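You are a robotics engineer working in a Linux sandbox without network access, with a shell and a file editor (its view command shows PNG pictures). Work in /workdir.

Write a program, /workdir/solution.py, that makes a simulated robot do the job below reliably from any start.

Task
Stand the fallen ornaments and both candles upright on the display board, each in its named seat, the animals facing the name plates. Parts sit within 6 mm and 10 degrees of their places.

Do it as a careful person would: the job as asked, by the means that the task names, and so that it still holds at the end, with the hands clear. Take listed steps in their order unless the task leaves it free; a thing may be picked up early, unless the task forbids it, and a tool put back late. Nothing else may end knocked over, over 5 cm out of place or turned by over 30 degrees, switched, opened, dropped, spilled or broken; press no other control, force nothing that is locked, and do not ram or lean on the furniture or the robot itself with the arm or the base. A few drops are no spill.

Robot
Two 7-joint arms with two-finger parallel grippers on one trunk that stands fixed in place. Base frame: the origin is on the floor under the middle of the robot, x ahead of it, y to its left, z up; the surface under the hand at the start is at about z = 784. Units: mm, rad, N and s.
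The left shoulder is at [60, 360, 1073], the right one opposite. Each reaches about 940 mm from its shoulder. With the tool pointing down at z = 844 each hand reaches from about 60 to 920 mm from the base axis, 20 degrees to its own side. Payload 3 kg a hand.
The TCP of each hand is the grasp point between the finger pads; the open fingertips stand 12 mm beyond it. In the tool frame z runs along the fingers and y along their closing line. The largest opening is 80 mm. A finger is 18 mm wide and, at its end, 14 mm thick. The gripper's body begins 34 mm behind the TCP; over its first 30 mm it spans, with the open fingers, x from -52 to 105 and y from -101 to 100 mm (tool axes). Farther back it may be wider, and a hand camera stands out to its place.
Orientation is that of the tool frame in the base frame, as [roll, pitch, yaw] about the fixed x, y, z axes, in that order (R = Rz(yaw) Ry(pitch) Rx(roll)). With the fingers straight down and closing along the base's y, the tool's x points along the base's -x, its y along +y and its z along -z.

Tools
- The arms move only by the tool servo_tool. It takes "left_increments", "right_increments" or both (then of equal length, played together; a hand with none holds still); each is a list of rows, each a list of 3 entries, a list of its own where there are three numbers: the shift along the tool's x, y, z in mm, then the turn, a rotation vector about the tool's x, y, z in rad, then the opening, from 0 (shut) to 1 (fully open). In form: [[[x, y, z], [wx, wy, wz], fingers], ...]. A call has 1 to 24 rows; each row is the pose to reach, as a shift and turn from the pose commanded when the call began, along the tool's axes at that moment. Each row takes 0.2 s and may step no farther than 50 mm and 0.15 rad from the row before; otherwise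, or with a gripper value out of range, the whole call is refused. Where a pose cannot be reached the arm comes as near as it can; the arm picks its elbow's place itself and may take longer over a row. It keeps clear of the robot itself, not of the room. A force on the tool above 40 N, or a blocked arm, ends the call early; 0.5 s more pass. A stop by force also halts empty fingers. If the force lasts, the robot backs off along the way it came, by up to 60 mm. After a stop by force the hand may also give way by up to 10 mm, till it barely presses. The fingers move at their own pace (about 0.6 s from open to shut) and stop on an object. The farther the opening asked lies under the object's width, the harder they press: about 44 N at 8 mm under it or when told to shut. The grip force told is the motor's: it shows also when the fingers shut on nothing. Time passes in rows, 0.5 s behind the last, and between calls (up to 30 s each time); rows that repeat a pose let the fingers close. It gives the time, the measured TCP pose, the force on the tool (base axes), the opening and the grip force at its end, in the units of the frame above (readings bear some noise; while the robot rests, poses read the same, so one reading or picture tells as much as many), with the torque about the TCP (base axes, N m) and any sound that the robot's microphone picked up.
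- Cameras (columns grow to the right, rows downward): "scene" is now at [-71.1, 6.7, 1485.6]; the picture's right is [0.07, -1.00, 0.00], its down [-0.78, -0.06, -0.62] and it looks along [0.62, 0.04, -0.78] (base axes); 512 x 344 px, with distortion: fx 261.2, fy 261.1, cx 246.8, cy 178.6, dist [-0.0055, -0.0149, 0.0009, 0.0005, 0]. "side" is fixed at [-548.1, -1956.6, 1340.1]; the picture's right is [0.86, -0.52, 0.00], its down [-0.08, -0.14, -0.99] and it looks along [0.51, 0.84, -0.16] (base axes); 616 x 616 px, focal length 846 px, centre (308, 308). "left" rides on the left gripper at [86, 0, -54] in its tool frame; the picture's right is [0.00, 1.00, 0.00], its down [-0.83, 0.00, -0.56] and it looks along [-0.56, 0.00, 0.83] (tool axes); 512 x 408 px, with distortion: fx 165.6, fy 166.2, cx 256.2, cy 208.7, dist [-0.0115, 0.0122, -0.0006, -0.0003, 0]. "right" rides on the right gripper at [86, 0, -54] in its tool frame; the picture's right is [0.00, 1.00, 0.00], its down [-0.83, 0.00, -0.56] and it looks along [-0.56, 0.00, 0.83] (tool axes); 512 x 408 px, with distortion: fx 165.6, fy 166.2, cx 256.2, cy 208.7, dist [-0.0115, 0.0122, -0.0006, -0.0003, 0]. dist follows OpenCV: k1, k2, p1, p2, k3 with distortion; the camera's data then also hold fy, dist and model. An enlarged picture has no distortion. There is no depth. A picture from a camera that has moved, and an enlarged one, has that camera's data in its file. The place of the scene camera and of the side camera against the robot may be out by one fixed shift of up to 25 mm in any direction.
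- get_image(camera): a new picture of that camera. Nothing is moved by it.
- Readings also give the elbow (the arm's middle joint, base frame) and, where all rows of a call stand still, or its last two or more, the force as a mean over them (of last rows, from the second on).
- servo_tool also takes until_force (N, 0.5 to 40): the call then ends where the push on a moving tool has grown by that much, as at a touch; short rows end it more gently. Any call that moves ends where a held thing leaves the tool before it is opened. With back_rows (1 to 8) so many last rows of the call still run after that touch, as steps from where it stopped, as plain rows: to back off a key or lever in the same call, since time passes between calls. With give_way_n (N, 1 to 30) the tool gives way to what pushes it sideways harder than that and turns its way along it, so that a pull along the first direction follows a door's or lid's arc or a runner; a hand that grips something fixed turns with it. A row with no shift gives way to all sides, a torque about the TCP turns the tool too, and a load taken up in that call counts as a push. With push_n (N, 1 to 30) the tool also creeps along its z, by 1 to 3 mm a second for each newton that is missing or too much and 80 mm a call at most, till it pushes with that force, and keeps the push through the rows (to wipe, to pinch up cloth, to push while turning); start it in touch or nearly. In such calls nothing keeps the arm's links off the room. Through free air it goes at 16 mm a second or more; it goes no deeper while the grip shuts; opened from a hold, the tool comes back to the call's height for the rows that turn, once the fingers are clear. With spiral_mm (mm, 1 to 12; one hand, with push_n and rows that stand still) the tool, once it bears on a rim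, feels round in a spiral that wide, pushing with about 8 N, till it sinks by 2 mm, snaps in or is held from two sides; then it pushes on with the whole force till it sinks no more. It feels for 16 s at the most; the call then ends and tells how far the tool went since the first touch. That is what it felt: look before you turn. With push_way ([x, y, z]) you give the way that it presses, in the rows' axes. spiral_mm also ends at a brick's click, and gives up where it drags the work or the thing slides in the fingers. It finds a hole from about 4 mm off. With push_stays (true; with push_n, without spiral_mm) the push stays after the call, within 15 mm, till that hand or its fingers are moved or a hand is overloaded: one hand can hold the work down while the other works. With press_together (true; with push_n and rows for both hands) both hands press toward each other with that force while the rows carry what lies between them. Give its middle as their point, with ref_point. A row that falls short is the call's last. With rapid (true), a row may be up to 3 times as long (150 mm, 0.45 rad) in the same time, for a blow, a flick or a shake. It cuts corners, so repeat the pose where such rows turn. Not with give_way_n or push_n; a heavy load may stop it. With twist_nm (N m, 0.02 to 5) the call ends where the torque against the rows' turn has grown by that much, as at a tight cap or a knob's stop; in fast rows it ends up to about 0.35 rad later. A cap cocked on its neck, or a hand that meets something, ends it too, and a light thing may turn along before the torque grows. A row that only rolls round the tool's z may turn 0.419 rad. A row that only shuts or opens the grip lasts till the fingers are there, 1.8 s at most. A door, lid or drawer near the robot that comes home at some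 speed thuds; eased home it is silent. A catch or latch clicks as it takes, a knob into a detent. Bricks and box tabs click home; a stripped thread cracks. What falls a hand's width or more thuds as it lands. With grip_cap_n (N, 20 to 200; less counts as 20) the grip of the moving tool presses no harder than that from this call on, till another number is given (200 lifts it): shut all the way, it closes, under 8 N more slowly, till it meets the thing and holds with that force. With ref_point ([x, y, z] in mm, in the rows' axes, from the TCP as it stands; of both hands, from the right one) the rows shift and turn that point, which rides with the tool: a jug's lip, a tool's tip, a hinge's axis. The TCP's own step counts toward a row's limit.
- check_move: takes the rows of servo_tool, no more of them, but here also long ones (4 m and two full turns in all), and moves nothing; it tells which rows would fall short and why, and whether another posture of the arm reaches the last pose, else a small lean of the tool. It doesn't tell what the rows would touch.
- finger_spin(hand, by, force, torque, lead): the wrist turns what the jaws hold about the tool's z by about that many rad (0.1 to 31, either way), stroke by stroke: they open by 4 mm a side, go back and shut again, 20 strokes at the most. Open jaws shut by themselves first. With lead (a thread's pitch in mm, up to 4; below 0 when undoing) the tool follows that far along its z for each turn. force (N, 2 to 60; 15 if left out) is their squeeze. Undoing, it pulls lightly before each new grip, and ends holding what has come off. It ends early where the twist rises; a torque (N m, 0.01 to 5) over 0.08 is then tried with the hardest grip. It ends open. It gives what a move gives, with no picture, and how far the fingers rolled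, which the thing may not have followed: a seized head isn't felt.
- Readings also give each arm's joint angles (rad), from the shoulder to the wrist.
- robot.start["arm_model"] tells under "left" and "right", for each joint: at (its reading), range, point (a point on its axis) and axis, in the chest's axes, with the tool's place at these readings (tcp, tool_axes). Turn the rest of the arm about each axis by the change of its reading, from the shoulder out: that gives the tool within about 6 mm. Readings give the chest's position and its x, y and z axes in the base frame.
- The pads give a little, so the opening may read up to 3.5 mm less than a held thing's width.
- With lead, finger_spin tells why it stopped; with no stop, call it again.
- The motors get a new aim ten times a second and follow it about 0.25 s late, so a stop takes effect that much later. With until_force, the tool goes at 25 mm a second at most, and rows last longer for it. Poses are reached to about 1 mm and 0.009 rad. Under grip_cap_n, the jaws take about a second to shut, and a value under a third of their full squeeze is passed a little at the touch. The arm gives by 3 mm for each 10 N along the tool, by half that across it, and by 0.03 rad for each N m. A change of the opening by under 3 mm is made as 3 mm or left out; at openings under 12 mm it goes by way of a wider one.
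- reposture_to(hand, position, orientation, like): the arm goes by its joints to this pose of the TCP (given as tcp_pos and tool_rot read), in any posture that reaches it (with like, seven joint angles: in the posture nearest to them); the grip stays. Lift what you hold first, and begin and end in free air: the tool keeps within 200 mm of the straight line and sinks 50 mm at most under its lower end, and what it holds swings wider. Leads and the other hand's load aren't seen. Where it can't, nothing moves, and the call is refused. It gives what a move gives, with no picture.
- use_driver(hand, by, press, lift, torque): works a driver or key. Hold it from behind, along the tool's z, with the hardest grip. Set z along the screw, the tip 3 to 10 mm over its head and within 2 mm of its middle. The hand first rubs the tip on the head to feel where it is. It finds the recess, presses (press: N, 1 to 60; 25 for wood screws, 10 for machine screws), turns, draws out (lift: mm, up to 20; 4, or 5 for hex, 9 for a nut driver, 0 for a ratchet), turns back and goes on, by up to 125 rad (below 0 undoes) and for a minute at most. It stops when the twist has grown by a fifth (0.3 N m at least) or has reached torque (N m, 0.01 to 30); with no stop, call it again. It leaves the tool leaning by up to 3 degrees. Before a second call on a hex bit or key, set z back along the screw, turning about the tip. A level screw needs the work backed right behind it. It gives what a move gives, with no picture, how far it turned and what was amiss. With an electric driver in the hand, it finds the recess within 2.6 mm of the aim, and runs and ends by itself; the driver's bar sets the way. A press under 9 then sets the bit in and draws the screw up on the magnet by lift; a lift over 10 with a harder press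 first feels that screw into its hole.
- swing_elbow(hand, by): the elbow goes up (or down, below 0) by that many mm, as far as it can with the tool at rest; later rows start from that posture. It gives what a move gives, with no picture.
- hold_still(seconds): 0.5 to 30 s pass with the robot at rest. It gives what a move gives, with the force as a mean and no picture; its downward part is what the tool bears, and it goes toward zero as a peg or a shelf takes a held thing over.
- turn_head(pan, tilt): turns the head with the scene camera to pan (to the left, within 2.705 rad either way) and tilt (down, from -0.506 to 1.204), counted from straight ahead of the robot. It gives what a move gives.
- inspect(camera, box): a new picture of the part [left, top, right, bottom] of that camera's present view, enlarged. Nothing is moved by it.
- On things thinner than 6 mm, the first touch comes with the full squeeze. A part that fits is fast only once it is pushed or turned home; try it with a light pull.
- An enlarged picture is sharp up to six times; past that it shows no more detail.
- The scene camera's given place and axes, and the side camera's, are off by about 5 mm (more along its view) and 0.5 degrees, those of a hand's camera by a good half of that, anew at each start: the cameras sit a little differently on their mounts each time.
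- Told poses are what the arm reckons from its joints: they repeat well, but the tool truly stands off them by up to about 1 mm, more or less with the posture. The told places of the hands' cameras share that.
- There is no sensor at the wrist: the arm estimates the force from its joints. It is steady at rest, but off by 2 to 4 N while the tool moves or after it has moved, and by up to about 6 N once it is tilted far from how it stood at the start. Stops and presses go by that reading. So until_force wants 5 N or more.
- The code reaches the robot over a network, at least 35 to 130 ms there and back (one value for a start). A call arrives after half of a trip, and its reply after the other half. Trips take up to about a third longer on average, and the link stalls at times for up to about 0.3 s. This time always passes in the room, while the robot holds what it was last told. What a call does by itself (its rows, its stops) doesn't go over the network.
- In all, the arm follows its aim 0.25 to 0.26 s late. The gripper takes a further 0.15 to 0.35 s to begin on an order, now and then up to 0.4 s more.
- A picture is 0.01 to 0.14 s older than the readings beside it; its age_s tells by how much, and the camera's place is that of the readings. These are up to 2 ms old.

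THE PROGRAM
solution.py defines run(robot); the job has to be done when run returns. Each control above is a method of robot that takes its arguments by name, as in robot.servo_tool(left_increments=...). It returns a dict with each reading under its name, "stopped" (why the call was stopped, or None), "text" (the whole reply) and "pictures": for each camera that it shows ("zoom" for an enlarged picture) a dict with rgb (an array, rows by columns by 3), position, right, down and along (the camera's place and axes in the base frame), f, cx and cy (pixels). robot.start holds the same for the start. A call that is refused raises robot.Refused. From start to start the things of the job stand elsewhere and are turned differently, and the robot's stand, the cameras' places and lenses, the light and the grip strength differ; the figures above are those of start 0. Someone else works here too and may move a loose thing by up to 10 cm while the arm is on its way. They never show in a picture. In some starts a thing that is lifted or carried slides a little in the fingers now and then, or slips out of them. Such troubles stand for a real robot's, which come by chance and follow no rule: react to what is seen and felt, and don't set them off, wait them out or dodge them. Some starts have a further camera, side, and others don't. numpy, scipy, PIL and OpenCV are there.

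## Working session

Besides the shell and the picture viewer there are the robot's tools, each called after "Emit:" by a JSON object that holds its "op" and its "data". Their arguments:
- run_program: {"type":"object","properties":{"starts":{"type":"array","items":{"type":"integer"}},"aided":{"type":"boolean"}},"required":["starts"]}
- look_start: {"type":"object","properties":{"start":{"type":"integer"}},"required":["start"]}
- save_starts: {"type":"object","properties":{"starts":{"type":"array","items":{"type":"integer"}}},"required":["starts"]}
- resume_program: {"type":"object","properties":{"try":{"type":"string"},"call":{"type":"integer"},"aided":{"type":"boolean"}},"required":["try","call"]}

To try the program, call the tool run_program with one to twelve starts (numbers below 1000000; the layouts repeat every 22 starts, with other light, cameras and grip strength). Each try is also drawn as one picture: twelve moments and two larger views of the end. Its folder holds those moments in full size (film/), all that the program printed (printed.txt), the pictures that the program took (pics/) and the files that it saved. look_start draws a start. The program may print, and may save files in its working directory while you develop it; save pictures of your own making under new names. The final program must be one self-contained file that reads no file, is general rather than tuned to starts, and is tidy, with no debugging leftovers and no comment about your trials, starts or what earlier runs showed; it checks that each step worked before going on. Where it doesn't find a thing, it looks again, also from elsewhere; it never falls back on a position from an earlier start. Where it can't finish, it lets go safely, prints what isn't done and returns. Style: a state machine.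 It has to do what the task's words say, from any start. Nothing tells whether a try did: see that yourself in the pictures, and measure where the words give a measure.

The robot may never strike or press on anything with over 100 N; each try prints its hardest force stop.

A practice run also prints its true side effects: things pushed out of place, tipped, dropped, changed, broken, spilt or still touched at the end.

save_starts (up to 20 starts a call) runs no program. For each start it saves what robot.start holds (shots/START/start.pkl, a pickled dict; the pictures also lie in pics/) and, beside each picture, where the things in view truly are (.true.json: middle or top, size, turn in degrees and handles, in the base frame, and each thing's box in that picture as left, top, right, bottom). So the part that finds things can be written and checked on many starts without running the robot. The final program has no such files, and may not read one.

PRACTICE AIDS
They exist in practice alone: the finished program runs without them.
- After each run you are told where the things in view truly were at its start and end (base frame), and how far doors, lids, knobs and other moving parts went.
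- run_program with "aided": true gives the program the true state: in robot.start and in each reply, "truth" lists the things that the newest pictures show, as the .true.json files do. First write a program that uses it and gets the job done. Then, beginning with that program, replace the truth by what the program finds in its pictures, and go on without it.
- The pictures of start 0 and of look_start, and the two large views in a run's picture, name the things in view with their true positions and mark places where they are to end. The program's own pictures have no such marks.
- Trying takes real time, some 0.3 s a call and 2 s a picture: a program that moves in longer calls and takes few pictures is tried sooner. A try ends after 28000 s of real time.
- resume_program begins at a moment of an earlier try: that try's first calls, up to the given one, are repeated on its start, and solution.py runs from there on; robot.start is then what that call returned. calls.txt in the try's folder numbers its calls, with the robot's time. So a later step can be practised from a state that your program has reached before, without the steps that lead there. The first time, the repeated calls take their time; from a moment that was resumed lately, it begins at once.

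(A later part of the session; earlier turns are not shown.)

```bash
cd /workdir && cat src/70_plans.py src/80_skills.py
```

```text
# ------------------------------------------------------------------ planning

APPROACH, HOVER = 70.0, 45.0
SEAT_LEAN, POT_SEAT_LEAN = 41, 86
STANDING_HEADROOM, LONGEST_DROP = 6.0, 10.0
PURPOSES = {"seat": 0.0, "stand": 3.0, "pass": 3.5, "lay": 14.0, "shift": 0.0}
MEETING_PLACES = ((405, 0, 885), (385, 0, 915), (385, 0, 965), (385, 0, 1005))


def approaches(tools):
    return np.stack([backed(tools, distance) for distance in (APPROACH, 40, 15, 0)], 1)


def descents(tools):
    return np.stack([shifted(tools, Z * height) for height in (HOVER, 20, 0)], 1)


def clearance(obstacles, tools, opening):
    """The least clearance of the hand over each row of tool poses (n, k, 4, 4)."""
    flat = tools.reshape(-1, 4, 4)
    gaps = [obstacles.hand_gap(flat[first:first + 200], opening) for first in range(0, len(flat), 200)]
    return np.concatenate(gaps).reshape(tools.shape[:2]).min(1)


def seats_directly(shape, grasp):
    return grasp.lean <= (POT_SEAT_LEAN if shape.leafy else SEAT_LEAN) and not grasp.rough


def plan_lowering(hand, thing, grasp, places, costs, room):
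    """A reach that sets the held thing down at one of the places, with this much room round it."""
    cell, tools = hand.cell, places @ grasp.tool
    obstacles, ways = cell.obstacles(hand, thing, parked=True), descents(tools)
    others = np.vstack([NOTHING, *cell.screens(thing)])
    costs = costs + crowding(clearance(obstacles, np.concatenate([ways, approaches(tools)], 1), grasp.opening), 2, 10)
    costs += crowding(obstacles.hand_gap(ways[:, 0], grasp.opening), 5, 25) / 2
    for number in np.flatnonzero(np.isfinite(costs)):
        balls = move_balls(places[number], thing.shape.balls)
        costs[number] += crowding(ball_gaps(balls[None], others)[0], room, 2 * room + 10)
        costs[number] += crowding(obstacles.ball_gap(balls[None] + (0, 0, HOVER, 0))[0], 3, 10)
    reach = next(reaches(hand, ways, costs, obstacles, 48, grasp.carried(thing.shape)), None)
    if reach:
        reach.place = places[reach.number]
    return reach


def plan_seating(hand, thing, grasp):
    """A reach that sets the held thing into a free seat of its name; the reach's seat says which."""
    cell = hand.cell
    seats, places = zip(*[(seat, place) for seat in cell.free_seats(thing) for place in seat.poses(cell.board)])
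    costs = np.array([grasp.lean / 30 + 0.002 * seat.centre[1] * -np.sign(hand.arm.shoulder[1]) for seat in seats])
    reach = plan_lowering(hand, thing, grasp, np.array(places), costs, 2)
    if reach:
        reach.seat = seats[reach.number]
    return reach


def edge_costs(cell, shape, places):
    """What it costs to lay a thing down so near to the board or to the table's edge."""
    from_edge = apply(inverse(cell.room) @ places, shape.spheres[:, :3])[..., :2] - FURNITURE[0][0][:2]
    from_board = np.abs(apply(inverse(cell.board) @ places, shape.spheres[:, :3])[..., :2]) - BOARD_HALF
    overhang = np.maximum(0, FURNITURE[0][0][0] - apply(inverse(cell.room) @ places, shape.sign_centre)[:, 0] + 40)
    return crowding(from_edge.min((1, 2)), 25, 50) + crowding(from_board.max(2).min(1), 6, 12) + overhang / 40


def plan_putting(hand, thing, grasp, rotation):
    """A reach that puts the held thing on the free table before the board, tilted as by the rotation.

    Where the fingers reach a little lower than the thing, it is let go from their height.
    """
    cell, shape = hand.cell, thing.shape
    tool = shape.resting(rotation, (0, 0, 0)) @ grasp.tool
    drop = np.clip(3 - apply(tool, Gripper.at(grasp.opening).points[:, :3])[:, 2].min(), 0, LONGEST_DROP)
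    wanted = 0.28 * hand.arm.shoulder[1] - cell.room[1, 3] if shape.leafy else np.clip(cell.free_seats(thing)[0].centre[1], -120, 120)
    sites = list(itertools.product((-150, -200), range(-240, 241, 80), range(0, 360, 30)))
    places = np.array([cell.room @ shape.resting(turn(Z, yaw) @ rotation, (x, y, drop - BOARD_THICKNESS)) for x, y, yaw in sites])
    costs = np.array([abs(y - wanted) / 300 + (-150 - x) / 150 for x, y, _ in sites]) + edge_costs(cell, shape, places)
    return plan_lowering(hand, thing, grasp, places, costs + drop / 3, 35)


def plan_laying(hand, thing, grasp, frame):
    """A reach that lays the thing on the free table as it lay at this pose; once it is held, in the best way that there is.

    One that lay on its back is tipped, so that it rolls onto its side.
    """
    shape, rotations = thing.shape, [frame[:3, :3]]
    if hand.load:
        rests = [rest @ spin[:3, :3] for rest in shape.rests if rest[2, 2] > -0.9 for spin in shape.variants(np.eye(4))]
        tipped = [frame[:3, :3] @ turn(X, roll) for roll in (22, -22) if frame[2, 2] < -0.9]
        rotations = sorted(rests, key=lambda rest: rest[2] @ grasp.tool[:3, 2])[:3] + tipped + rotations + [hand.load_pose[:3, :3]]
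    return next(filter(None, (plan_putting(hand, thing, grasp, rotation) for rotation in rotations)), None)


def plan_shifting(hand, thing, grasp, frame):
    """A reach that lays the thing down as it lay at this pose, but a little farther from the others."""
    def room(places):
        return ball_gaps(move_balls(np.array(places), shape.balls), others)

    cell, shape = hand.cell, thing.shape
    others, obstacles = np.vstack([NOTHING, *cell.screens(thing)]), cell.obstacles(hand, thing, parked=True)
    shifts = np.array([(x, side * y, 0) for x in (-5, -15, -30) for y in range(30, 81, 10) for side in (1, -1)], float)
    costs = np.linalg.norm(shifts, axis=1) / 150 + crowding(-shifts[:, 0], 0, 15) / 2
    places, halfway = (np.array([shifted(frame, cell.board[:3, :3] @ shift * part) for shift in shifts]) for part in (1, 0.5))
    ways = approaches(places @ grasp.tool)
    costs += edge_costs(cell, shape, places) + crowding(room(places), 5, 100) + np.where(room(halfway) < room([frame]), np.inf, 0)
    costs += crowding(clearance(obstacles, np.concatenate([ways, shifted(halfway @ grasp.tool, Z * 12)[:, None]], 1), grasp.opening), 1, 10)
    reach = next(reaches(hand, ways, costs, obstacles), None)
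    if reach:
        reach.place = places[reach.number]
    return reach


def mutual_gaps(one, other, relative, fine=False):
    """Gaps between two grippers, for poses (n, 4, 4) of the other in the frame of the one."""
    def gaps(gripper, frames, of):
        return gripper.boxes.distance(apply(frames, (of.fine_points if fine else of.points)[:, :3])).min(1)

    return np.minimum(gaps(one, relative, other), gaps(other, inverse(relative), one))


def passing_gap(given, taken, relative):
    """The least gap between the grippers while the taker comes in and the giver draws back."""
    coming = np.array([backed(relative, distance) for distance in (0, 12, 30, 60)])
    going = np.array([shifted(relative, Z * distance) for distance in (0, 12, 30, 60)])
    return min(mutual_gaps(Gripper.at(given.width), Gripper.at(taken.opening), coming, True).min(),
               mutual_gaps(Gripper.at(given.opening), Gripper.at(taken.width), going, True).min())


@functools.cache
def takings(shape):
    """The grasps by which a second hand may take a thing over, as tool poses in its frame."""
    options = [(grasp, variant @ grasp.tool) for grasp in shape.grasps if seats_directly(shape, grasp)
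               for variant in shape.variants(np.eye(4))]
    return [grasp for grasp, _ in options], np.array([tool for _, tool in options])


@functools.cache
def partners(shape, grasp):
    """The best grasps for taking the thing from a hand that holds it like this, with what they cost."""
    grasps, tools = takings(shape)
    relative, own = inverse(grasp.tool) @ tools, np.array([other.cost + other.lean / 30 for other in grasps])
    narrowest = Gripper.at(min(other.opening for other in grasps))
    least, found = own + crowding(mutual_gaps(Gripper.at(grasp.width), narrowest, relative), 2.5, 10), []
    for number in np.argsort(least)[:min(60, np.isfinite(least).sum())]:
        if len(found) > 3 and least[number] > found[3][0]:
            break
        other = grasps[number]
        cost = own[number] + crowding(passing_gap(grasp, other, relative[number]), 2.5, 10)
        if np.isfinite(cost):
            found = sorted(found + [(float(cost), Grasp(tools[number], other.width, other.cost))], key=lambda one: one[0])
    return found


def meeting_poses(giver, grasp, other, upright):
    """Poses of a thing between the hands, such that each hand comes from its own side and from above."""
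    ahead, side = grasp.tool[:3, 2], np.sign(giver.arm.shoulder[1])
    across = unit(other.tool[:3, 2] - ahead)
    down = -Z if upright else ahead + other.tool[:3, 2]
    own = tool_pose((grasp.tool[:3, 3] + other.tool[:3, 3]) / 2, down - across * (down @ across), across)
    attitudes = list(itertools.product((0, 30, -30, 60, -60), (0, 30, 60), (0, 25, -25)))
    frames = [pose(turn(Z, yaw) @ turn(Y, -pitch) @ turn(X, roll)) @ tool_pose((0, 0, 0), -Z, Y * side) @ inverse(own)
              for yaw, pitch, roll in attitudes]
    tolls = (0.004, 0.04, 0.02) if upright else (0.004, 0.002, 0.004)
    costs = [np.abs(attitude) @ tolls + place[2] / 100 for place in MEETING_PLACES for attitude in attitudes]
    return np.array([shifted(frame, place) for place in MEETING_PLACES for frame in frames]), np.array(costs) - min(costs)


def plan_pass(giver, thing, grasp):
    """The giver's reach to a meeting of the hands; with it comes the taker's reach."""
    cell, taker, obstacles = giver.cell, giver.other, giver.cell.obstacles(without=thing)
    seatings = [(cost, plan_seating(taker, thing, other), other) for cost, other in partners(thing.shape, grasp)[:4]]
    for seating, other in sorted([(cost + reach.cost, other) for cost, reach, other in seatings if reach], key=lambda one: one[0]):
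        frames, costs = meeting_poses(giver, grasp, other, thing.shape.leafy)
        costs += crowding(obstacles.ball_gap(move_balls(frames, thing.shape.balls)), 15, 35)
        giving, taking = approaches(frames @ grasp.tool), approaches(frames @ other.tool)
        costs += crowding(np.minimum(clearance(obstacles, giving, grasp.opening), clearance(obstacles, taking, other.opening)), 15, 35)
        clear = np.flatnonzero(np.isfinite(costs))
        for hand, ways in ((giver, giving), (taker, taking)) if len(clear) else ():
            costs[clear] += 0.7 * hand.arm.postures(ways[clear, -1])[1].min(1)
        for gives in itertools.islice(reaches(giver, giving, costs, obstacles, 24, grasp.carried(thing.shape)), 6):
            arm = giver.solid(gives.joints[-1], gripper=False)[1]
            way, arms = taking[[gives.number]], Obstacles(obstacles.boxes.boxes, [obstacles.balls, *arm])
            held = Obstacles(arms.boxes.boxes, [arms.balls, move_balls(frames[gives.number], thing.shape.foliage)])
            takes = next(reaches(taker, way, crowding(clearance(arms, way, other.opening), 8, 20), held), None)
            if takes and Obstacles([(np.eye(4), *ROBOT_STAND)], taker.solid(takes.joints[-1], gripper=False)[1]).hand_gap(
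                    giving[gives.number], grasp.opening).min() > 8:
                gives.takes, takes.grasp = takes, other
                gives.cost = (gives.cost + takes.cost) / 2 + seating - seatings[0][0]
                return gives
    return None


def plan_onward(hand, thing, grasp, purpose, picked_at):
    if purpose == "seat":
        return plan_seating(hand, thing, grasp)
    if purpose == "pass":
        return plan_pass(hand, thing, grasp)
    if purpose == "shift":
        return plan_shifting(hand, thing, grasp, picked_at)
    if purpose == "lay":
        return plan_laying(hand, thing, grasp, picked_at)
    return plan_putting(hand, thing, grasp, np.eye(3))


def purpose_cost(shape, grasp, purpose):
    """How ill a grasp suits a purpose: to seat the thing, stand it up, pass it on, lay it aside or shift it."""
    if purpose == "seat":
        return grasp.lean / 30 if seats_directly(shape, grasp) else np.inf
    if purpose == "stand":
        return float(crowding(grasp.headroom, STANDING_HEADROOM, 16))
    if purpose == "pass":
        return partners(shape, grasp)[0][0] if partners(shape, grasp) else np.inf
    return 0.0


def pick_obstacles(cell, thing):
    """What a hand must keep clear of to grip the thing, the ground that it lies on included."""
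    ground = pose(None, (*thing.centre[:2], min(thing.shape.lowest(thing.pose) + 1.5, cell.ground(thing.centre) + 3)))
    return cell.obstacles(without=thing, more=[(ground, (-70, -70, -9), (70, 70, 0))])


def pick_options(cell, thing, rough):
    """The grasps that there is room for: each with the thing's pose that it belongs to, its way in and its cost."""
    shape, obstacles, options = thing.shape, pick_obstacles(cell, thing), []
    frames, floor = shape.variants(thing.pose), thing.shape.lowest(thing.pose)
    for grasp in [grasp for grasp in shape.grasps if rough or not grasp.rough]:
        tools = frames @ grasp.tool
        lowest = apply(tools, Gripper.at(grasp.opening).points[:, :3])[..., 2].min(1)
        options += [(grasp, frames[k], tools[k]) for k in np.flatnonzero((lowest > floor + 1) & (tools[:, 2, 2] < 0.15))]
    if not options:
        return [], [], None, np.zeros(0)
    grasps, frames, tools = zip(*options)
    ways, openings = approaches(np.array(tools)), np.array([grasp.opening for grasp in grasps])
    costs, everything = np.array([grasp.cost for grasp in grasps]), cell.obstacles()
    for failed in thing.failed_grips:
        relative = inverse(failed) @ ways[:, -1]
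        costs += 3 * ((np.abs(np.einsum("nii->ni", relative)).min(1) > 0.93) & (np.linalg.norm(relative[:, :3, 3], axis=1) < 8))
    for opening in set(openings):
        same = openings == opening
        passed = np.concatenate([ways[same], shifted(ways[same, -1:], Z * 30)], 1)
        costs[same] += crowding(clearance(obstacles, passed, opening), 1, 9)
        costs[same] += crowding(clearance(everything, ways[same, :1], opening), 4, 25) / 2
    return grasps, frames, ways, costs


def purpose_costs(shape, grasps, costs, purpose, bound):
    """The costs of the grasps with those of a purpose added. Passes are slow to judge, so only the likely ones are."""
    costs, totals = costs + PURPOSES[purpose], np.full(len(costs), np.inf)
    for number in np.argsort(costs)[:(costs < bound).sum()]:
        if purpose == "pass" and np.isfinite(totals).sum() > 24 and costs[number] > totals.min():
            break
        totals[number] = costs[number] + purpose_cost(shape, grasps[number], purpose)
    return totals


def plan_pick(cell, thing, purposes):
    """The best reach to grip the thing for one of the purposes; with it come its grasp and purpose."""
    grasps, frames, ways, costs = pick_options(cell, thing, "shift" in purposes)
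    best = None
    for purpose in purposes if np.isfinite(costs).any() else ():
        totals = purpose_costs(thing.shape, grasps, costs, purpose, best.cost if best else np.inf)
        for hand in cell.hands.values():
            tried = set()
            for reach in reaches(hand, ways, totals, cell.obstacles(hand, parked=True)):
                grasp = grasps[reach.number]
                if len(tried) > 8 or (best and reach.cost > best.cost):
                    break
                onward = None if grasp in tried else plan_onward(hand, thing, grasp, purpose, frames[reach.number])
                tried.add(grasp)
                if onward:
                    reach.cost += onward.cost / 2
                    reach.grasp, reach.place, reach.purpose = grasp, frames[reach.number], purpose
                    best = reach if best is None or reach.cost < best.cost else best
                    break
    return best


# ------------------------------------------------------------------ handling

RIM_HEIGHT = 4.7
RIM_SEARCH = ((0, 0), (0, 0), (2.5, 0), (-2.5, 0), (0, 2), (0, -2), (0, 0))


def grip(hand, thing, grasp, frame):
    """Shuts the fingers on the thing at this pose, and checks by their opening that they hold it as meant."""
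    width = hand.shut()
    least = 0.6 * thing.shape.least_width if grasp.rough else grasp.width - 9
    if not least < width < min(grasp.width + 6, grasp.opening - 3):
        raise Trouble(f"the {hand.name} hand met {width:.0f} mm in place of the {thing.name}'s {grasp.width:.0f} mm")
    off = apply(inverse(frame @ grasp.tool), hand.tool[:3, 3]) * (1, 0, 1)
    hand.load, hand.grasp = thing, Grasp(grasp.tool @ pose(None, off), grasp.width)


def close_in(hand, thing, goal):
    if hand.line(backed(goal, 45), 10, PULL_N) or hand.feel(goal) > 4:
        raise Trouble(f"the {hand.name} hand met something on its way to the {thing.name}")


def pick_up(thing, reach, views):
    """Grips the thing. Returns False, without touching it, if a last look calls for another plan."""
    hand, grasp, shape = reach.hand, reach.grasp, thing.shape
    cell = hand.cell
    hand.other.park()
    hand.open(grasp.opening)
    reach.enter()
    views.insert(0, zoom_on(cell.cameras[hand.name], shape, thing.pose))
    locate(cell, thing, views)
    place = nearest(shape.variants(thing.pose), reach.place)
    goal = place @ grasp.tool
    if departs(goal, reach.goal, 8, 8) or clearance(pick_obstacles(cell, thing), approaches(goal[None]), grasp.opening)[0] < 0:
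        return False
    thing.failed_grips.append(goal)
    close_in(hand, thing, goal)
    grip(hand, thing, grasp, place)
    thing.failed_grips.pop()
    thing.pose, thing.seat, thing.picked_at = None, None, place
    thing.picks += 1
    return True


def measure_load(hand, helper):
    """Sees how the held thing sits in the fingers, with the hand's own camera and one that looks from the side."""
    shape = hand.load.shape
    views = [zoom_on(camera, shape, hand.load_pose) for camera in (helper, hand.cell.cameras[hand.name])]
    squared = shape.folds > 1 and not shape.leafy and hand.width < hand.grasp.width + 1.5
    frame = fit_held(shape, hand.load_pose, backed(hand.tool, -PAD_MIDDLE), views, hand.cell.screens(), squared)
    hand.grasp = Grasp(inverse(frame) @ hand.tool, hand.grasp.width)
    return views


def hand_over(gives):
    """Passes the held thing to the other hand. Returns False if it has moved in the fingers too far for this plan."""
    giver, taker, grasp = gives.hand, gives.takes.hand, gives.takes.grasp
    thing, planned = giver.load, giver.grasp
    giver.travel(gives.joints[-1], gives.goal)
    taker.open(grasp.opening)
    gives.takes.enter()
    measure_load(giver, giver.cell.cameras[taker.name])
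    goal = giver.load_pose @ grasp.tool
    if departs(giver.grasp.tool, planned.tool, 12, 15) or passing_gap(giver.grasp, grasp, inverse(giver.tool) @ goal) < 1:
        return False
    close_in(taker, thing, goal)
    grip(taker, thing, grasp, giver.load_pose)
    let_go(giver)
    taker.check({"stopped": None})
    return True


def let_go(hand):
    """Opens the fingers and draws the hand back along them."""
    opening = hand.grasp.opening
    hand.load = hand.grasp = None
    hand.open(opening)
    hand.line(backed(hand.tool, APPROACH), 6, PULL_N)


def post_watch(holder, goal):
    """Brings the other hand's camera to watch a setting down; if there is no room, the head's has to do."""
    reach = plan_watch(holder, goal)
    if reach:
        reach.hand.open(OPENING)
        reach.enter()
    return holder.cell.cameras[reach.hand.name if reach else "scene"]


def lower(hand, goal):
    """Feels down to the goal and a little beyond. Returns how far above it the held thing came to bear."""
    hand.settle(shifted(goal, Z * (POCKET_DEPTH + 4)))
    hand.feel(shifted(goal, -Z * 7), 2)
    return hand.tool[2, 3] - goal[2, 3]


def set_down(reach):
    """Sets the held thing on the reach's place and returns the views of it there.

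    Returns None, still holding it, if it or the board has moved too far for this plan.
    """
    hand, thing, place, seat = reach.hand, reach.hand.load, reach.place, reach.seat
    cell = hand.cell
    hand.other.park()
    reach.enter()
    watcher = post_watch(hand, reach.goal)
    if not board_stays(cell, overview(cell)):
        return None
    for attempt, aside in enumerate(RIM_SEARCH):
        for height in (HOVER, 16, 13)[bool(attempt):]:
            if hand.line(shifted(place @ hand.grasp.tool, Z * height), 6, PULL_N):
                raise Trouble(f"the {thing.name} met something on its way down")
            believed = hand.load_pose
            measure_load(hand, watcher)
            goal = place @ hand.grasp.tool
            if departs(goal, reach.goal, 15, 15) or clearance(cell.obstacles(hand), descents(goal[None]), hand.grasp.opening)[0] < 0:
                return None
            if height < HOVER and not departs(believed, hand.load_pose, 1.2, 2):
                break
        height = lower(hand, shifted(goal, (*aside, 0)))
        measure_load(hand, watcher)
        if not seat or (height < RIM_HEIGHT and (sits_in(cell, seat, hand.load_pose) or attempt == len(RIM_SEARCH) - 1)):
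            thing.pose = hand.load_pose
            let_go(hand)
            return [zoom_on(camera, thing.shape, thing.pose) for camera in (watcher, cell.cameras[hand.name])]
        hand.line(shifted(hand.tool, Z * 8), 4, PULL_N)
    raise Trouble(f"the {thing.name} does not go into its seat")


def shift_aside(hand):
    """Lifts the gripped thing a little and lays it down farther from the others."""
    thing, start = hand.load, hand.tool
    reach = plan_shifting(hand, thing, hand.grasp, thing.picked_at)
    if reach:
        shift = (reach.place - thing.picked_at)[:3, 3]
        hand.line(shifted(start, Z * 12 + shift * (0.5, 0, 0)), 4, PULL_N)
        hand.line(shifted(start, Z * 12 + shift), 5, PULL_N)
        hand.feel(shifted(hand.tool, Z * (start[2, 3] - hand.tool[2, 3])), 2)
    thing.pose = shifted(thing.picked_at, (hand.tool - start)[:3, 3] * (1, 1, 0))
    let_go(hand)


def sits_in(cell, seat, frame):
    """Whether a thing at this pose stands in the seat: in place, facing the right way, with no foot on the rim."""
    off = inverse(nearest(seat.poses(cell.board), frame)) @ frame
    feet = apply(off, border(np.zeros(3), seat.half - 4, seat.round)[0])
    return not departs(off, np.eye(4), 5, 180 if seat.round else 8) and is_upright(off) and feet[:, 2].max() < RIM_HEIGHT


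def check_seat(cell, thing, views):
    """Measures whether the thing stands in a free seat of its name, and notes that seat."""
    shape, screens, thing.seat = thing.shape, cell.screens(thing), None
    for seat in cell.free_seats(thing) if is_upright(thing.pose) else ():
        off = (seat.poses(cell.board)[0] - thing.pose)[:3, 3]
        if np.linalg.norm(off) < 12:
            free = fit(shape, thing.pose, views, SEATED_PLAY, screens)
            flush = fit(shape, shifted(levelled(thing.pose), Z * off[2]), views, FLUSH_PLAY, screens)
            on_rim = mean_agreement(shape, free, views, screens) > mean_agreement(shape, flush, views, screens) + 0.05
            thing.pose = free if on_rim else flush
            thing.seat = seat if sits_in(cell, seat, thing.pose) else None
    return thing.seat is not None
```

```bash
cd /workdir && cat src/54_finder.py src/62_reach.py src/64_survey.py
```

```text
# -------------------------------------------------------- finding the things

LYING_PLAY = np.array([30, 30, 2.5, 0.1, 0.1, 0.5])
STANDING_PLAY = np.array([30, 30, 2.0, 0.004, 0.004, 0.5])
HELD_PLAY = np.array([4, 1.5, 4, 0.08, 0.15, 0.08])
SQUARED_PLAY = np.array([4, 1.5, 4, 0.004, 0.15, 0.004])
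SNUG_PLAY = np.array([1.2, 1.2, 1.2, 0.004, 0.012, 0.004])
SEATED_PLAY = np.array([5, 5, 3, 0.06, 0.06, 0.15])
FLUSH_PLAY = np.array([5, 5, 0.3, 0.004, 0.004, 0.15])
GOOD, SURE, DOUBTFUL = 0.7, 0.5, 0.42
AMPLE_POINTS = 70
NEAR_SEARCH, WIDE_SEARCH = (6, 4, 3, 2, 1.5, 1.2), (12, 9, 6, 4, 3, 2, 1.5, 1.2)


def fit(shape, guess, views, play, screens=(), reaches=NEAR_SEARCH, pivot=None):
    """Moves a thing from the guess until its outline lies on the edges in the views.

    The play says how far it may be off along and about the axes of the pivot (mm, then rad), which
    is its centre unless given. Each view may be shifted a little too, the head's more than a hand's.
    """
    plays = np.concatenate([play] + [[0.5 if view.camera.hand else 2.5] * 3 for view in views])
    pivot = pose(None, apply(guess, shape.centre)) if pivot is None else pivot
    axes, frame, change = pivot[:3, :3], guess, np.zeros(len(plays))
    for reach in reaches:
        rows, wanted = [np.diag(1 / plays)], [-change / plays]
        for number, view in enumerate(views):
            own = slice(6 + 3 * number, 9 + 3 * number)
            points, normals, mixes = visible_outline(shape, shifted(frame, change[own]), view, screens)
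            if len(points) > 10:
                offsets, clearness = view.edges(points, normals, reach, mixes)
                weights = robust(offsets, clearness, reach, 40) / (0.1 + np.linalg.norm(points[0] - view.eye) / 700)
                row = np.zeros((len(points), len(plays)))
                row[:, :6], row[:, own] = sensitivity(shifted(pivot, axes @ change[:3] + change[own]), points, normals), normals
                rows.append(row * weights[:, None])
                wanted.append(offsets * weights)
        change += np.linalg.lstsq(np.vstack(rows), np.concatenate(wanted), rcond=None)[0]
        frame = pivot @ twist(change[:6]) @ inverse(pivot) @ guess
    return tool_pose(frame[:3, 3], frame[:3, 2], guess[:3, 1]) if shape.discs else frame


def is_upright(frame):
    return frame[2, 2] > math.cos(12 * DEG)


def levelled(frame):
    """The nearest pose that stands exactly upright."""
    return tool_pose(frame[:3, 3], Z, frame[:3, 1])


def mean_agreement(shape, frame, views, screens):
    return np.mean([agreement(shape, frame, view, screens) for view in views])


def fit_resting(shape, guess, views, screens, reaches=NEAR_SEARCH):
    """Fits a thing that lies or stands. If it is about upright it stands level, unless the views clearly show a lean."""
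    free = fit(shape, guess, views, LYING_PLAY, screens, reaches)
    if not is_upright(guess):
        return free
    level = fit(shape, levelled(guess), views, STANDING_PLAY, screens, reaches)
    leans = not shape.leafy and free[2, 2] < math.cos(5 * DEG) and (
        mean_agreement(shape, free, views, screens) > mean_agreement(shape, level, views, screens) + 0.08)
    return free if leans else level


def visible_outline(shape, frame, view, screens):
    if np.linalg.norm(apply(frame, shape.centre) - view.eye) < shape.radius + 5:
        return np.zeros((3, 0, 3))
    points, normals, kinds = shape.outline(frame, view.eye)
    if shape.leafy and is_upright(frame):
        kinds = np.where(apply(inverse(frame), points)[:, 2] < 4, "foot", kinds)
    leaves = move_balls(frame, shape.foliage)
    seen = view.sees(points, [*screens, leaves]) & ~view.camera.cell.in_board(points)
    return points[seen], normals[seen], np.array([OUTWARD_MIXES.get(kind, (0, 0, 0)) for kind in kinds[seen]]).reshape(-1, 3)


def agreement(shape, frame, view, screens=()):
    """How well the picture bears out a pose, from 0 to 1: by edges on the outline and by colour within it."""
    points, normals, mixes = visible_outline(shape, frame, view, screens)
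    if len(points) < 25:
        return 0.0
    slack = max(0.8, np.linalg.norm(points[0] - view.eye) / view.focal)
    offsets, clearness = view.edges(points, normals, 3 * slack, mixes)
    on_edges = np.mean(np.minimum(1, 1.5 * clearness) * np.exp(-0.5 * (offsets / slack) ** 2))
    score = (0.65 * on_edges + 0.35 * colour_match(shape, frame, view, screens, on_edges)) * min(1, len(points) / AMPLE_POINTS)
    return float(score / 2 if shows_other_end(shape, frame, view, screens) else score)


def shows_other_end(shape, frame, view, screens):
    """Whether a candle is the other way round: the wax fills its top, but gold rings the label on its bottom."""
    eye = apply(inverse(frame), view.eye)
    for z, _, facing in shape.discs:
        if unit(eye - Z * z)[2] * facing > 0.45:
            inner, outer = (np.vstack([shape.ring((radius, 0, z, 0), ROUND, 24)[:, :3] for radius in radii])
                            for radii in ((6, 9, 12), (17.5, 19, 20.5)))
            zones = [apply(frame, points) for points in (inner, outer[outer[:, :2] @ eye[:2] > 0])]
            zones = [points[view.sees(points, screens)] for points in zones]
            if min(map(len, zones)) > 10:
                middle, edge = (np.median(view.sample(view.tones, points[None])[0] @ OUTWARD_MIXES["gold"]) for points in zones)
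                return (middle - edge > 0.55) == (facing > 0)
    return False


def colour_match(shape, frame, view, screens, otherwise):
    """How well the shape's sign colour fills the parts that should have it, and keeps to them."""
    centre, cell_size = apply(frame, shape.centre), shape.radius / 25
    if shape.leafy:
        leaves = apply(frame, shape.foliage[:, :3])
        leaves = leaves[view.sees(leaves)]
        return min(1, 1.5 * view.sample(view.tint(shape.sign), leaves[None]).mean()) if len(leaves) > 12 else otherwise
    sight, distance = looking(view.eye, centre), np.linalg.norm(centre - view.eye)
    drawing = sketch(shape, inverse(sight) @ frame, distance / cell_size, 35)
    plane = picture_plane(sight, distance, cell_size, 35)
    seen = view.sees(plane, screens) & ndimage.binary_dilation(drawing, iterations=6)
    own = np.isin(drawing, [number + 1 for number, (colour, _) in enumerate(shape.parts) if colour == shape.sign]) & seen
    if own.sum() < 30:
        return otherwise
    tint = view.sample(view.tint(shape.sign), plane)
    return math.sqrt(min(1, 1.6 * tint[own].mean())) * (tint[own].sum() + 1) / (tint[seen].sum() + 1)


def picture_plane(sight, distance, cell_size, half):
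    """A square grid of points across a sight line."""
    steps = np.arange(-half, half + 1) * cell_size
    plane = np.dstack([*np.meshgrid(steps, steps), np.full((len(steps),) * 2, distance)])
    return apply(sight, plane.reshape(-1, 3)).reshape(plane.shape)


def spots(view, shape):
    """Sight lines to the places where the picture has the shape's sign colour, the strongest first."""
    size = 0.3 * view.focal * (150 if shape.leafy else shape.least_width) / view.distance
    chance = cv2.GaussianBlur(cv2.resize(view.tint(shape.sign), None, fx=0.25, fy=0.25, interpolation=cv2.INTER_AREA), (0, 0), size / 4)
    peaks = np.argwhere((chance == ndimage.maximum_filter(chance, int(size) + 3)) & (chance > 0.15))
    peaks = peaks[np.argsort(-chance[tuple(peaks.T)])]
    rays = np.column_stack([(peaks[:, ::-1] * 4 + 1.5 - view.middle) / view.focal, np.ones(len(peaks))])
    return unit(rays) @ view.frame[:3, :3].T


def slopes_doubled(image, full):
    """Edge directions with doubled angles, so that their sense does not count; edges of 'full' strength give 1."""
    across, down = (cv2.Sobel(image, cv2.CV_32F, *way).reshape(image.shape[:2] + (-1,)) / 8 for way in ((1, 0), (0, 1)))
    doubled = np.dstack([(across ** 2 - down ** 2).sum(2), (2 * across * down).sum(2)])
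    return doubled / (np.linalg.norm(doubled, axis=2, keepdims=True) + full ** 2)


def sketch(shape, local, scale, half):
    """Draws the thing as seen along z: for each pixel, the number of the part that shows (0 for none)."""
    corners = shape.silhouettes(local, 16)[0]
    pieces = [(one[:, 2].mean(), number + 1, one) for number, one in enumerate(corners)]
    pieces += [(0, len(corners) + 2, rim) for rim in shape.disc_rims(local, np.zeros(3))]
    circle = np.array([(math.cos(angle), math.sin(angle), 0) for angle in np.arange(10) * math.pi / 5])
    pieces += [(ball[2], len(corners) + 1, ball[:3] + circle * ball[3]) for ball in move_balls(local, shape.foliage)]
    drawing = np.zeros((2 * half + 1,) * 2, np.uint8)
    for _, number, one in sorted(pieces, key=lambda piece: -piece[0]):
        pixels = one[:, :2] / np.maximum(one[:, 2:], 5) * scale + half
        cv2.fillConvexPoly(drawing, (pixels * 8).astype(np.int32), number, shift=3)
    return drawing


def slid(frame, anchor, eye, ray, normal):
    """The pose slid across the plane with this normal until its point 'anchor' lies on the sight line."""
    point = apply(frame, anchor)
    return shifted(frame, eye + ray * ((point - eye) @ normal) / (ray @ normal) - point)


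def best_matches(view, shape, frames, anchor, normal, screens, count):
    """Slides each pose to where its sketch matches the picture, and returns those that match best.

    The poses start with their anchors on one sight line.
    """
    leafy = shape.leafy
    cell_size, slack = (4.0, 20) if leafy else (2.0, 13)
    half = int((np.linalg.norm(shape.balls[:, :3] - anchor, axis=1) + shape.balls[:, 3]).max() / cell_size) + 5
    middle = apply(np.array(frames), anchor).mean(0)
    sight, distance = looking(view.eye, middle), np.linalg.norm(middle - view.eye)
    plane = picture_plane(sight, distance, cell_size, half + slack)
    seen = view.sees(plane, screens).astype(np.float32)
    blur = max(0.5, 0.4 * cell_size * view.focal / distance)
    colours = [colour for colour, _ in shape.parts] + [shape.sign] + ["pale"] * bool(shape.discs)
    tints = {colour: view.sample(cv2.GaussianBlur(view.tint(colour), (0, 0), blur), plane) for colour in set(colours)}
    gains = {colour: (tint - 0.35) * seen * (1 if colour == shape.sign else 0.4) for colour, tint in tints.items()}
    tones = view.sample(cv2.GaussianBlur(view.tones, (0, 0), blur), plane) * np.float32((1, 2.5, 2))
    slopes = slopes_doubled(tones, 0.06) * seen[..., None]
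    numbers = {colour: np.array([False] + [one == colour for one in colours], np.float32) for colour in gains}
    found = []
    for frame in frames:
        drawing = sketch(shape, inverse(sight) @ frame, distance / cell_size, half)
        body = ((drawing > 0) & (drawing != len(shape.parts) + 1)).astype(np.float32)
        contour = slopes_doubled(cv2.GaussianBlur(body, (0, 0), 0.9), 0.15)
        scores = cv2.matchTemplate(slopes, contour, cv2.TM_CCORR) * (6 if leafy else 1)
        for colour, gain in gains.items():
            scores += cv2.matchTemplate(gain, numbers[colour][drawing], cv2.TM_CCORR)
        row, column = np.unravel_index(scores.argmax(), scores.shape)
        found.append((scores.max(), slid(frame, anchor, view.eye, plane[row + half, column + half] - view.eye, normal)))
    chosen = []
    for _, frame in sorted(found, key=lambda one: -one[0]):
        if len(chosen) < count and all(departs(frame, other, 8, 14, shape.centre) for other in chosen):
            chosen.append(frame)
    return chosen


def resting_guesses(view, shape, place, ground, screens):
    """The ways for the thing to lie about this place that match the picture best."""
    frames = [slid(shape.resting(turn(Z, yaw) @ rest, Z * ground), shape.sign_centre, view.eye, place - view.eye, Z)
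              for rest in shape.rests
              for yaw in range(0, 360 // (shape.folds if abs(rest[2, 2]) > 0.99 and not shape.leafy else 1), 10)]
    return best_matches(view, shape, frames, shape.sign_centre, Z, screens, 6)


def fit_held(shape, believed, pads, views, screens, squared):
    """The pose of a held thing in two views, from the side and along the fingers. A far slide needs better proof.

    A squared thing lies flat on both pads, so that it can only slide along them.
    """
    def tried(guess, reaches=NEAR_SEARCH, play=SQUARED_PLAY if squared else HELD_PLAY, bonus=0.0):
        frame = fit(shape, guess, views, play, screens, reaches, pads)
        score = np.average([agreement(shape, frame, view, screens) for view in views], weights=weights)
        return score + bonus - np.dot(difference(believed, frame, gripped), (0.003, 0.0015)), frame

    def slipped(across, along, swing):
        return pads @ pose(turn(Y, swing), (across, 0, along)) @ inverse(pads) @ believed

    def best():
        return max(found, key=lambda one: one[0])

    gripped = apply(inverse(believed), pads[:3, 3])
    shown = np.array([len(visible_outline(shape, believed, view, screens)[0]) for view in views])
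    weights = np.clip(shown / AMPLE_POINTS, 0.2, 1) ** 2 * (1 if shape.leafy else 2, 1)
    found = [(0.33, believed), tried(believed), tried(believed, WIDE_SEARCH)]
    if squared:
        found.append(tried(believed, NEAR_SEARCH[2:], SNUG_PLAY, 0.08))
    if best()[0] < GOOD and abs(unit(views[0].eye - pads[:3, 3]) @ pads[:3, 1]) > 0.3:
        frames = [slipped(0, 0, swing) for swing in range(-40, 41, 8)]
        found += [tried(guess) for guess in best_matches(views[0], shape, frames, gripped, pads[:3, 1], screens, 3)]
    for enough, slips in ((GOOD if shape.leafy else DOUBTFUL, ((0, 8, -8), (0, 6, -6), (0, 9, -9))),
                          (SURE if shape.leafy else DOUBTFUL, ((0, 16, -16), (0, 12), (0, 18, -18, 32, -32)))):
        if best()[0] < enough:
            found += [tried(slipped(*slip), (8, *NEAR_SEARCH)) for slip in itertools.product(*slips)]
            found.append(tried(best()[1]))
    return best()[1]


# ------------------------------------------------------------------ reaching

class Reach:
    """A hand's way to a goal: through free air to the entry, and straight on from there.

    The planners add what it is for: the thing's place at the goal, the grasp on it and its purpose,
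    the seat, or the other hand's reach to take the thing over.
    """

    def __init__(self, hand, way, joints, cost, number):
        self.hand, self.entry, self.goal = hand, way[0], way[-1]
        self.joints, self.cost, self.number = joints, cost, number
        self.place = self.grasp = self.purpose = self.seat = self.takes = None

    def enter(self):
        self.hand.travel(self.joints[0], self.entry)


def crowding(gaps, least, ample):
    """What it costs to pass this close to something; under the least gap it cannot be done."""
    return np.where(gaps < least, np.inf, 2 * (np.maximum(0, ample - gaps) / (ample - least)) ** 2)


def reaches(hand, ways, costs, obstacles, limit=192, load=NOTHING):
    """Yields those of the ways (n, k, 4, 4) that the arm can follow, roughly the cheapest first."""
    order, waiting = np.argsort(costs)[:min(limit, np.isfinite(costs).sum())], []
    while len(order):
        batch, order = order[:24], order[24:]
        joints, effort = hand.arm.postures(ways[batch, -1])
        tools, links = hand.arm.outline(joints.reshape(-1, 7))
        effort += crowding(np.minimum(obstacles.ball_gap(links), hand.arm.load_gap(tools, links, load)), 10, 45).reshape(effort.shape)
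        effort += costs[batch, None] + 0.06 * np.abs(joints - hand.joints).sum(2)
        effort += 3 * (np.abs(joints[:, :, None] - hand.shunned).max(3) < 0.4).sum(2)
        for number, postures, efforts in zip(batch, joints, effort):
            waiting += [(efforts[k], number, postures[k]) for k in np.argsort(efforts)[:min(3, np.isfinite(efforts).sum())]]
        waiting.sort(key=lambda one: one[0])
        while waiting and (not len(order) or waiting[0][0] < costs[order[0]] + 1):
            cost, number, posture = waiting.pop(0)
            path = hand.arm.follow(posture, ways[number])
            if path is None:
                continue
            tools, links = hand.arm.outline(path)
            own = ball_gaps(move_balls(tools, np.vstack([Gripper.at(OPENING).points, WRIST_BALLS])), hand.arm.column)
            if min(obstacles.ball_gap(links).min(), hand.arm.load_gap(tools, links, load).min()) > 8 and own.min() > 20:
                waiting = [one for one in waiting if one[1] != number]
                yield Reach(hand, ways[number], path, cost, number)


def viewpoints(hand, target, attitudes, distances):
    """Tool poses from which the hand's camera looks at the target; an attitude is (yaw, lean)."""
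    mount = hand.cell.cameras[hand.name].mount
    tools = [hanging((0, 0, 0), yaw, lean) for yaw, lean in attitudes]
    return np.array([shifted(tool, target - apply(tool @ mount, Z * distance)) for distance in distances for tool in tools])


def plan_view(hand, points, distance, obstacles, screens, toll, leans):
    """A reach for a clear view of the points. The toll gives the costs of the ways (n, 3) from them to the eye."""
    target = points.mean(0)
    tools = viewpoints(hand, target, itertools.product(range(0, 360, 20), leans), (distance, distance + 60, distance + 130))
    eyes = apply(tools, hand.cell.cameras[hand.name].mount[:3, 3])
    costs = crowding(obstacles.hand_gap(tools, hand.width), 20, 45) + np.linalg.norm(eyes - target, axis=1) / 120
    costs += toll(unit(eyes - target)) + [6 * screens.hide(eye, points).mean() for eye in eyes]
    return next(reaches(hand, tools[:, None], costs, obstacles), None)


def plan_look(hand, points, distance, earlier=(), subject=None):
    """A reach for a view from above, and from another side than the earlier eyes had."""
    def toll(ways):
        apart = np.arccos(np.clip(ways @ unit(np.reshape(earlier, (-1, 3)) - points.mean(0)).T, -1, 1)) / DEG
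        return np.maximum(0, 0.7 - ways[:, 2]) * 4 + np.maximum(0, 50 - apart).sum(1) / 12

    cell = hand.cell
    leaves = [move_balls(subject.pose, subject.shape.foliage)] if subject else []
    screens = Obstacles([(np.eye(4), *ROBOT_STAND)], [hand.arm.column, *cell.screens(subject), *leaves])
    return plan_view(hand, points, distance, cell.obstacles(hand, parked=True), screens, toll, (0, 20, -20, 40))


def plan_watch(holder, goal):
    """A reach for the other hand to watch from the side while the holder sets its load down and draws back."""
    cell, shape, tools = holder.cell, holder.load.shape, np.array([shifted(goal, Z * 16), goal, backed(goal, 35), backed(goal, 70)])
    path, room = holder.arm.follow(holder.joints, tools), cell.obstacles(holder.other)
    if path is None:
        return None
    solids = [holder.solid(joints, holder.grasp.opening) for joints in path]
    swaying = holder.arm.outline(path)[1].reshape(-1, 4) + (0, 0, 0, 18)
    obstacles = Obstacles(room.boxes.boxes + [box for boxes, _ in solids for box in boxes],
                          [room.balls, swaying] + [one for _, balls in solids for one in balls[1:]])
    frame = tools[0] @ inverse(holder.grasp.tool)
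    screens = Obstacles(solids[0][0], holder.solid(path[0], gripper=False)[1] + cell.screens() + [move_balls(frame, shape.foliage)])
    return plan_view(holder.other, shape.landmarks(frame), 200, obstacles, screens,
                     lambda ways: 5 * (1 - np.abs(ways @ goal[:3, 1])), (0, 15, 30, 42))


# ---------------------------------------------------- looking round the table

BOARD_PLAY = (30, 30, 3, 0.0002, 0.0002, 0.05)
NEARBY_PLAY = (2, 2, 0.5, 0.0002, 0.0002, 0.003)
SLIDING_PLAY = (8, 8, 0.01, 0.00001, 0.00001, 0.02)
FIXED = (0.01,) * 3 + (0.00001,) * 3


def spot_board(cell):
    """Finds the board roughly with the head's camera. If that fails, the head turns and the hands draw back."""
    scene, (pan, tilt) = cell.cameras["scene"], cell.readings["head pan, tilt"]
    for draw_back in (False, True):
        for hand in cell.hands.values() if draw_back else ():
            hand.line(shifted(hand.tool, (min(0, 300 - hand.tool[0, 3]), 0, max(0, 1080 - hand.tool[2, 3]))), touch=TOUCH_N)
        for aside in (0, 0.35, -0.35):
            if abs(cell.readings["head pan, tilt"][0] - pan - aside) > 0.05:
                cell.call("turn_head", pan=pan + aside, tilt=tilt)
                scene.adopt(cell.call("get_image", camera="scene")["pictures"]["scene"])
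            near = pose(None, (550, 0, TABLE_HEIGHT + BOARD_THICKNESS))
            board, score = match_board(scene.look(), near, 300, range(-24, 25, 3), 5)
            if score > 0.6:
                return board
    raise Trouble("the display board is not to be seen")


def board_balls(board, ys, radius):
    return move_balls(board, np.array([(0, y, 0, radius) for y in ys], float))


def measure_cast(view, board):
    """The camera's colour cast, from the bare table in front of the board."""
    points = apply(board, [(x, y, -BOARD_THICKNESS) for x in range(-150, -80, 10) for y in range(-330, 331, 15)])
    points = points[view.sees(points)]
    if len(points) > 15:
        view.camera.cast[1:] = np.clip(np.median(view.sample(view.tones, points[None])[0], 0) - TABLE_TONE, -0.12, 0.12)[1:]


def board_views(hand):
    """Pictures of the board from several sides, taken with the hand's camera."""
    cell, views = hand.cell, []
    side = math.copysign(110, hand.arm.shoulder[1])
    for yaw, lean in ((0, 0), (0, 25), (80, 0), (170, -15), (-80, 0)):
        attitudes = [(yaw + more, lean) for more in (0, 15, -15)]
        tools = np.vstack([viewpoints(hand, apply(cell.board, (x, side, 0)), attitudes, (230, 270, 320)) for x in (-10, -70)])
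        obstacles = cell.obstacles(hand)
        costs = crowding(obstacles.hand_gap(tools, hand.width), 25, 45) + np.arange(len(tools)) / 10
        reach = next(reaches(hand, tools[:, None], costs, obstacles), None)
        if reach:
            reach.enter()
            views.append(cell.cameras[hand.name].look(board_balls(cell.board, (side - 130, side + 130), 100)))
            if len(views) == 1:
                board, score = match_board(views[0], cell.board, 60, range(-4, 5), 3)
                cell.board = cell.room = board if score > 0.5 else cell.board
                measure_cast(views[0], cell.board)
    return views


def close_views(camera, board):
    return [camera.look(board_balls(board, (y,), 100)) for y in (-220, 0, 220)]


def align_cameras(cell):
    """Finds the board exactly, and by it the errors in the mounts of all three cameras."""
    scene = cell.cameras["scene"]
    cell.board = cell.room = spot_board(cell)
    views = []
    for hand in cell.hands.values():
        hand.other.park()
        views += board_views(hand)
        hand.park()
    cell.board, met = calibrate(cell.board, views, BOARD_PLAY, (4, 4, 4, 0.007, 0.007, 0.007), cell.screens())
    cell.room = cell.board
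    if met < 0.6:
        raise Trouble("the hands' cameras do not make out the board")
    whole = scene.look(board_balls(cell.board, (-300, 300), 130))
    seen, _ = match_board(whole, cell.board, 70, range(-3, 4), 3)
    scene.error = inverse(scene.mount) @ shifted(scene.frame, (cell.board - seen)[:3, 3])
    calibrate(cell.board, close_views(scene, cell.board), FIXED, (15, 15, 15, 0.009, 0.009, 0.009), cell.screens())
    measure_cast(whole, cell.board)


def board_stays(cell, view):
    """Checks in a wide picture of the head's that the board lies where it did. If not, it is found again."""
    def moved(board):
        return np.linalg.norm(apply(board @ inverse(cell.board), seen) - seen, axis=1).max() > 2.5

    screens = cell.screens() + [move_balls(hand.tool, hand.load_balls()) for hand in cell.hands.values() if hand.load]
    edges = board_edges(cell.board, view.eye)[0]
    seen = edges[view.sees(edges, screens)]
    board, met = calibrate(cell.board, [view], SLIDING_PLAY, FIXED, screens)
    if len(seen) < 0.15 * len(edges) or (met > 0.5 and not moved(board)):
        return True
    matched = match_board(view, cell.board, 110, range(-20, 21, 2), 4, screens)[0]
    views = close_views(view.camera, matched)
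    guesses = [cell.board, board, calibrate(matched, views, SLIDING_PLAY, FIXED, screens)[0]]
    fits = [calibrate(guess, views, SLIDING_PLAY, FIXED, screens) for guess in guesses]
    board, met = max(fits, key=lambda one: one[1] - 0.1 * moved(one[0]))
    if met < 0.6 or not moved(board):
        return True
    for thing in cell.placed():
        if cell.on_board(thing.pose[:3, 3]):
            thing.pose = board @ inverse(cell.board) @ thing.pose
    for camera in cell.cameras.values():
        camera.anchor = None
    cell.board = board
    return False
```

```bash
cd /workdir && cat tools/lg; cat dev/trace.py; for k in 0 13 21; do echo == $k; grep -n "TROUBLE\|HOPFAIL\|SOUND\|BOARD\|passed its limit" runs/031_start$k/log.txt | cut -c1-190; done
```

```text
#!/bin/bash
# lg RUN from to : log lines without routine stops
sed -n "$2,$3p" /workdir/runs/$1/log.txt | grep -v "changed by as" | tr -s ' ' | cut -c1-${4:-200}

# ---- development tracing
NAMES={'spray':'spray','candle':'gold candle','pot':'flower pot'}
def truth_of(c,name,near):
    T=[x for x in c.readings.get('truth') or () if NAMES.get(name,name) in x['name']]
    return min(T,key=lambda x:np.linalg.norm(x['centre']-near)) if T else None
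def vs_truth(c,name,frame):
    if frame is None: return None
    ce=apply(frame,SHAPES[name].centre); x=truth_of(c,name,ce)
    return x and f"err{(ce-x['centre']).round(1)} tilt {math.degrees(math.acos(min(1,frame[2,2]))):.0f}/{x['tilt']} yaw {math.degrees(math.atan2(frame[1,0],frame[0,0])):.0f}/{x['yaw']}"
CALLS=[0]; T0=time.time()
_call=Cell.call
def _c(s,control,**a):
    CALLS[0]+=1; r=_call(s,control,**a)
    if r['stopped']: 
        h=a.get('hand') or ('left' if 'left_increments' in a else 'right')
        log('      stop',CALLS[0],control,h,r['stopped'][:70],np.array(r[h+'_tcp_pos']),np.array(r[h+'_contact_force']))
    snd=[l for l in r['text'].split('\n') if 'sound' in l.lower() or 'heard' in l.lower()]
    if snd: log('      SOUND',CALLS[0],snd)
    return r
Cell.call=_c
def wrap_state(name):
    f=getattr(Job,name)
    @functools.wraps(f)
    def g(s):
        TAG[0]=name+' '+(s.thing.name if s.thing else ''); t=time.process_time()
        log(f"{name} {s.thing.name if s.thing else ''} call {CALLS[0]} view {len(REC)} t {s.cell.readings['time_s']:.0f} real {time.time()-T0:.0f}")
        try: r=f(s)
        except Trouble as e: log('   TROUBLE',e); raise
        if name in('choose','route') and s.reach and r.__name__ in('pick','place','pass_on'):
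            q=s.reach; g_=q.grasp or (q.takes and q.takes.grasp)
            log('   plan',s.thing.name,q.hand.name,q.purpose or r.__name__,f'cost {q.cost:.1f}',six(q.goal).round(),g_ and f'at {g_.tool[:3,3].round()} lean {g_.lean:.0f} w {g_.width:.0f}')
        if name=='survey':
            log('   '+'; '.join(f"{t.name} {'SEAT' if t.seat else None if t.pose is None else t.centre.round()}" for t in s.cell.things))
        if name=='verify' and STOP_AFTER and s.thing.name==STOP_AFTER: return None
        return r
    setattr(Job,name,g)
for n in 'align survey choose pick shift lift route pass_on place verify abandon recover finish'.split(): wrap_state(n)
_locate=locate
def locate(cell,thing,views):
    old=thing.pose; _locate(cell,thing,views)
    log('   locate',thing.name,[v.number for v in views],np.array([agreement(thing.shape,thing.pose,v,cell.screens(thing)) for v in views]),'moved',np.array(difference(old,thing.pose,thing.shape.centre)),vs_truth(cell,thing.name,thing.pose))
_ml=measure_load
def measure_load(hand,*h):
    old=hand.load_pose; t=time.process_time(); v=_ml(hand,*h); d=inverse(hand.tool)@hand.load_pose@inverse(old)@hand.tool
    log('   load',hand.load.name,[x.number for x in v],np.array([agreement(hand.load.shape,hand.load_pose,x,hand.cell.screens()) for x in v]),'moved',six(d).round(1),vs_truth(hand.cell,hand.load.name,hand.load_pose),f'w {hand.width} {time.process_time()-t:.1f}s')
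    for x in v: REC[x.number]['fitted']=(hand.load.name,hand.load_pose)
    return v
_grip=grip
def grip(hand,thing,grasp,frame):
    log('   grip off',six(inverse(frame@grasp.tool)@hand.tool).round(1),'force',hand.reading('contact_force'))
    _grip(hand,thing,grasp,frame); log('   grip',hand.width,round(grasp.width,1),hand.reading('gripper_force'),hand.reading('contact_force'))
_lower=lower
def lower(hand,goal):
    r=_lower(hand,goal); log('   lower',round(r,1),six(inverse(goal)@hand.tool).round(1),hand.reading('contact_force')); return r
_cal=calibrate
def calibrate(board,views,bp,cp,screens=()):
    b,m=_cal(board,views,bp,cp,screens)
    if len(views)>1 or (bp is SLIDING_PLAY and m<.55): log('   board',[v.number for v in views],six(inverse(board)@b),round(m,2))
    return b,m
_an=anchored
def anchored(camera,view,shape,frame):
    e=view.told; v=_an(camera,view,shape,frame); REC[v.number]['anchor']=v.told@inverse(e); return v
_si=sits_in
def sits_in(cell,seat,frame):
    r=_si(cell,seat,frame); log('   sits',r,six(inverse(nearest(seat.poses(cell.board),frame))@frame).round(1),vs_truth(cell,seat.name,frame)); return r
_pw=plan_watch
def plan_watch(holder,goal):
    t=time.process_time(); r=_pw(holder,goal)
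    log('   watch',r and (round(r.cost,1),(apply(r.goal,holder.cell.cameras[r.hand.name].mount[:3,3])-goal[:3,3]).round()),f'{time.process_time()-t:.1f}s'); return r
_hop=Hand.hop
def hop(s,a,b,tool=None):
    try: r=_hop(s,a,b,tool)
    except Trouble as e:
        if not getattr(e,'told',0):
            e.told=1; o=s.cell.obstacles(s); g=lambda q:s.gap(np.array([q]),o,s.width,s.load_balls())[0].round()
            log('      HOPFAIL',s.name,a,b,s.joints,g(a),g(b),g(s.joints),'other',s.other.joints)
        raise
    if not r: log('      hop astray',s.name,b,s.joints)
    return r
Hand.hop=hop
_bs=board_stays
def board_stays(cell,view):
    b=cell.board; r=_bs(cell,view)
    if not r: log('   BOARD MOVED',six(inverse(b)@cell.board))
    return r
STOP_AFTER=None
def run(robot):
    j=Job(robot)
    try: j.run()
    finally: dump(j.cell); log('end',CALLS[0],len(REC),j.cell.readings['time_s'],time.time()-T0,time.process_time())
== 0
73:   TROUBLE the right hand met 31 mm in place of the rhino's 42 mm
83:   TROUBLE the right hand met 32 mm in place of the rhino's 42 mm
277:   TROUBLE the candle does not stand in its seat
== 13
347:   TROUBLE there was no way on for the pot
== 21
176:      stop 380 servo_tool left stopped in row 1 (left hand): the force on the tool passed its limit a [530.  355.4 868. ] [-0.4 -1.3  2.7]
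316:      SOUND 646 ['heard: thud']
317:      HOPFAIL left [ 0.95  0.47 -0.22  1.64 -0.09  0.88  0.29] [ 0.72  0.61 -0.19  1.19  0.54  1.68 -0.31] [ 0.84  0.46 -0.16  1.6   0.14  0.99  0.07] 60.0 56.0 52.0 other [-0.2  -1.01 -
318:   TROUBLE the pot slipped out of the left hand
641:   TROUBLE the left hand met something on its way to the pot
646:   TROUBLE the pot is not where it was
657:   TROUBLE the left hand met something on its way to the pot
671:   TROUBLE the right hand met something on its way to the pot
```

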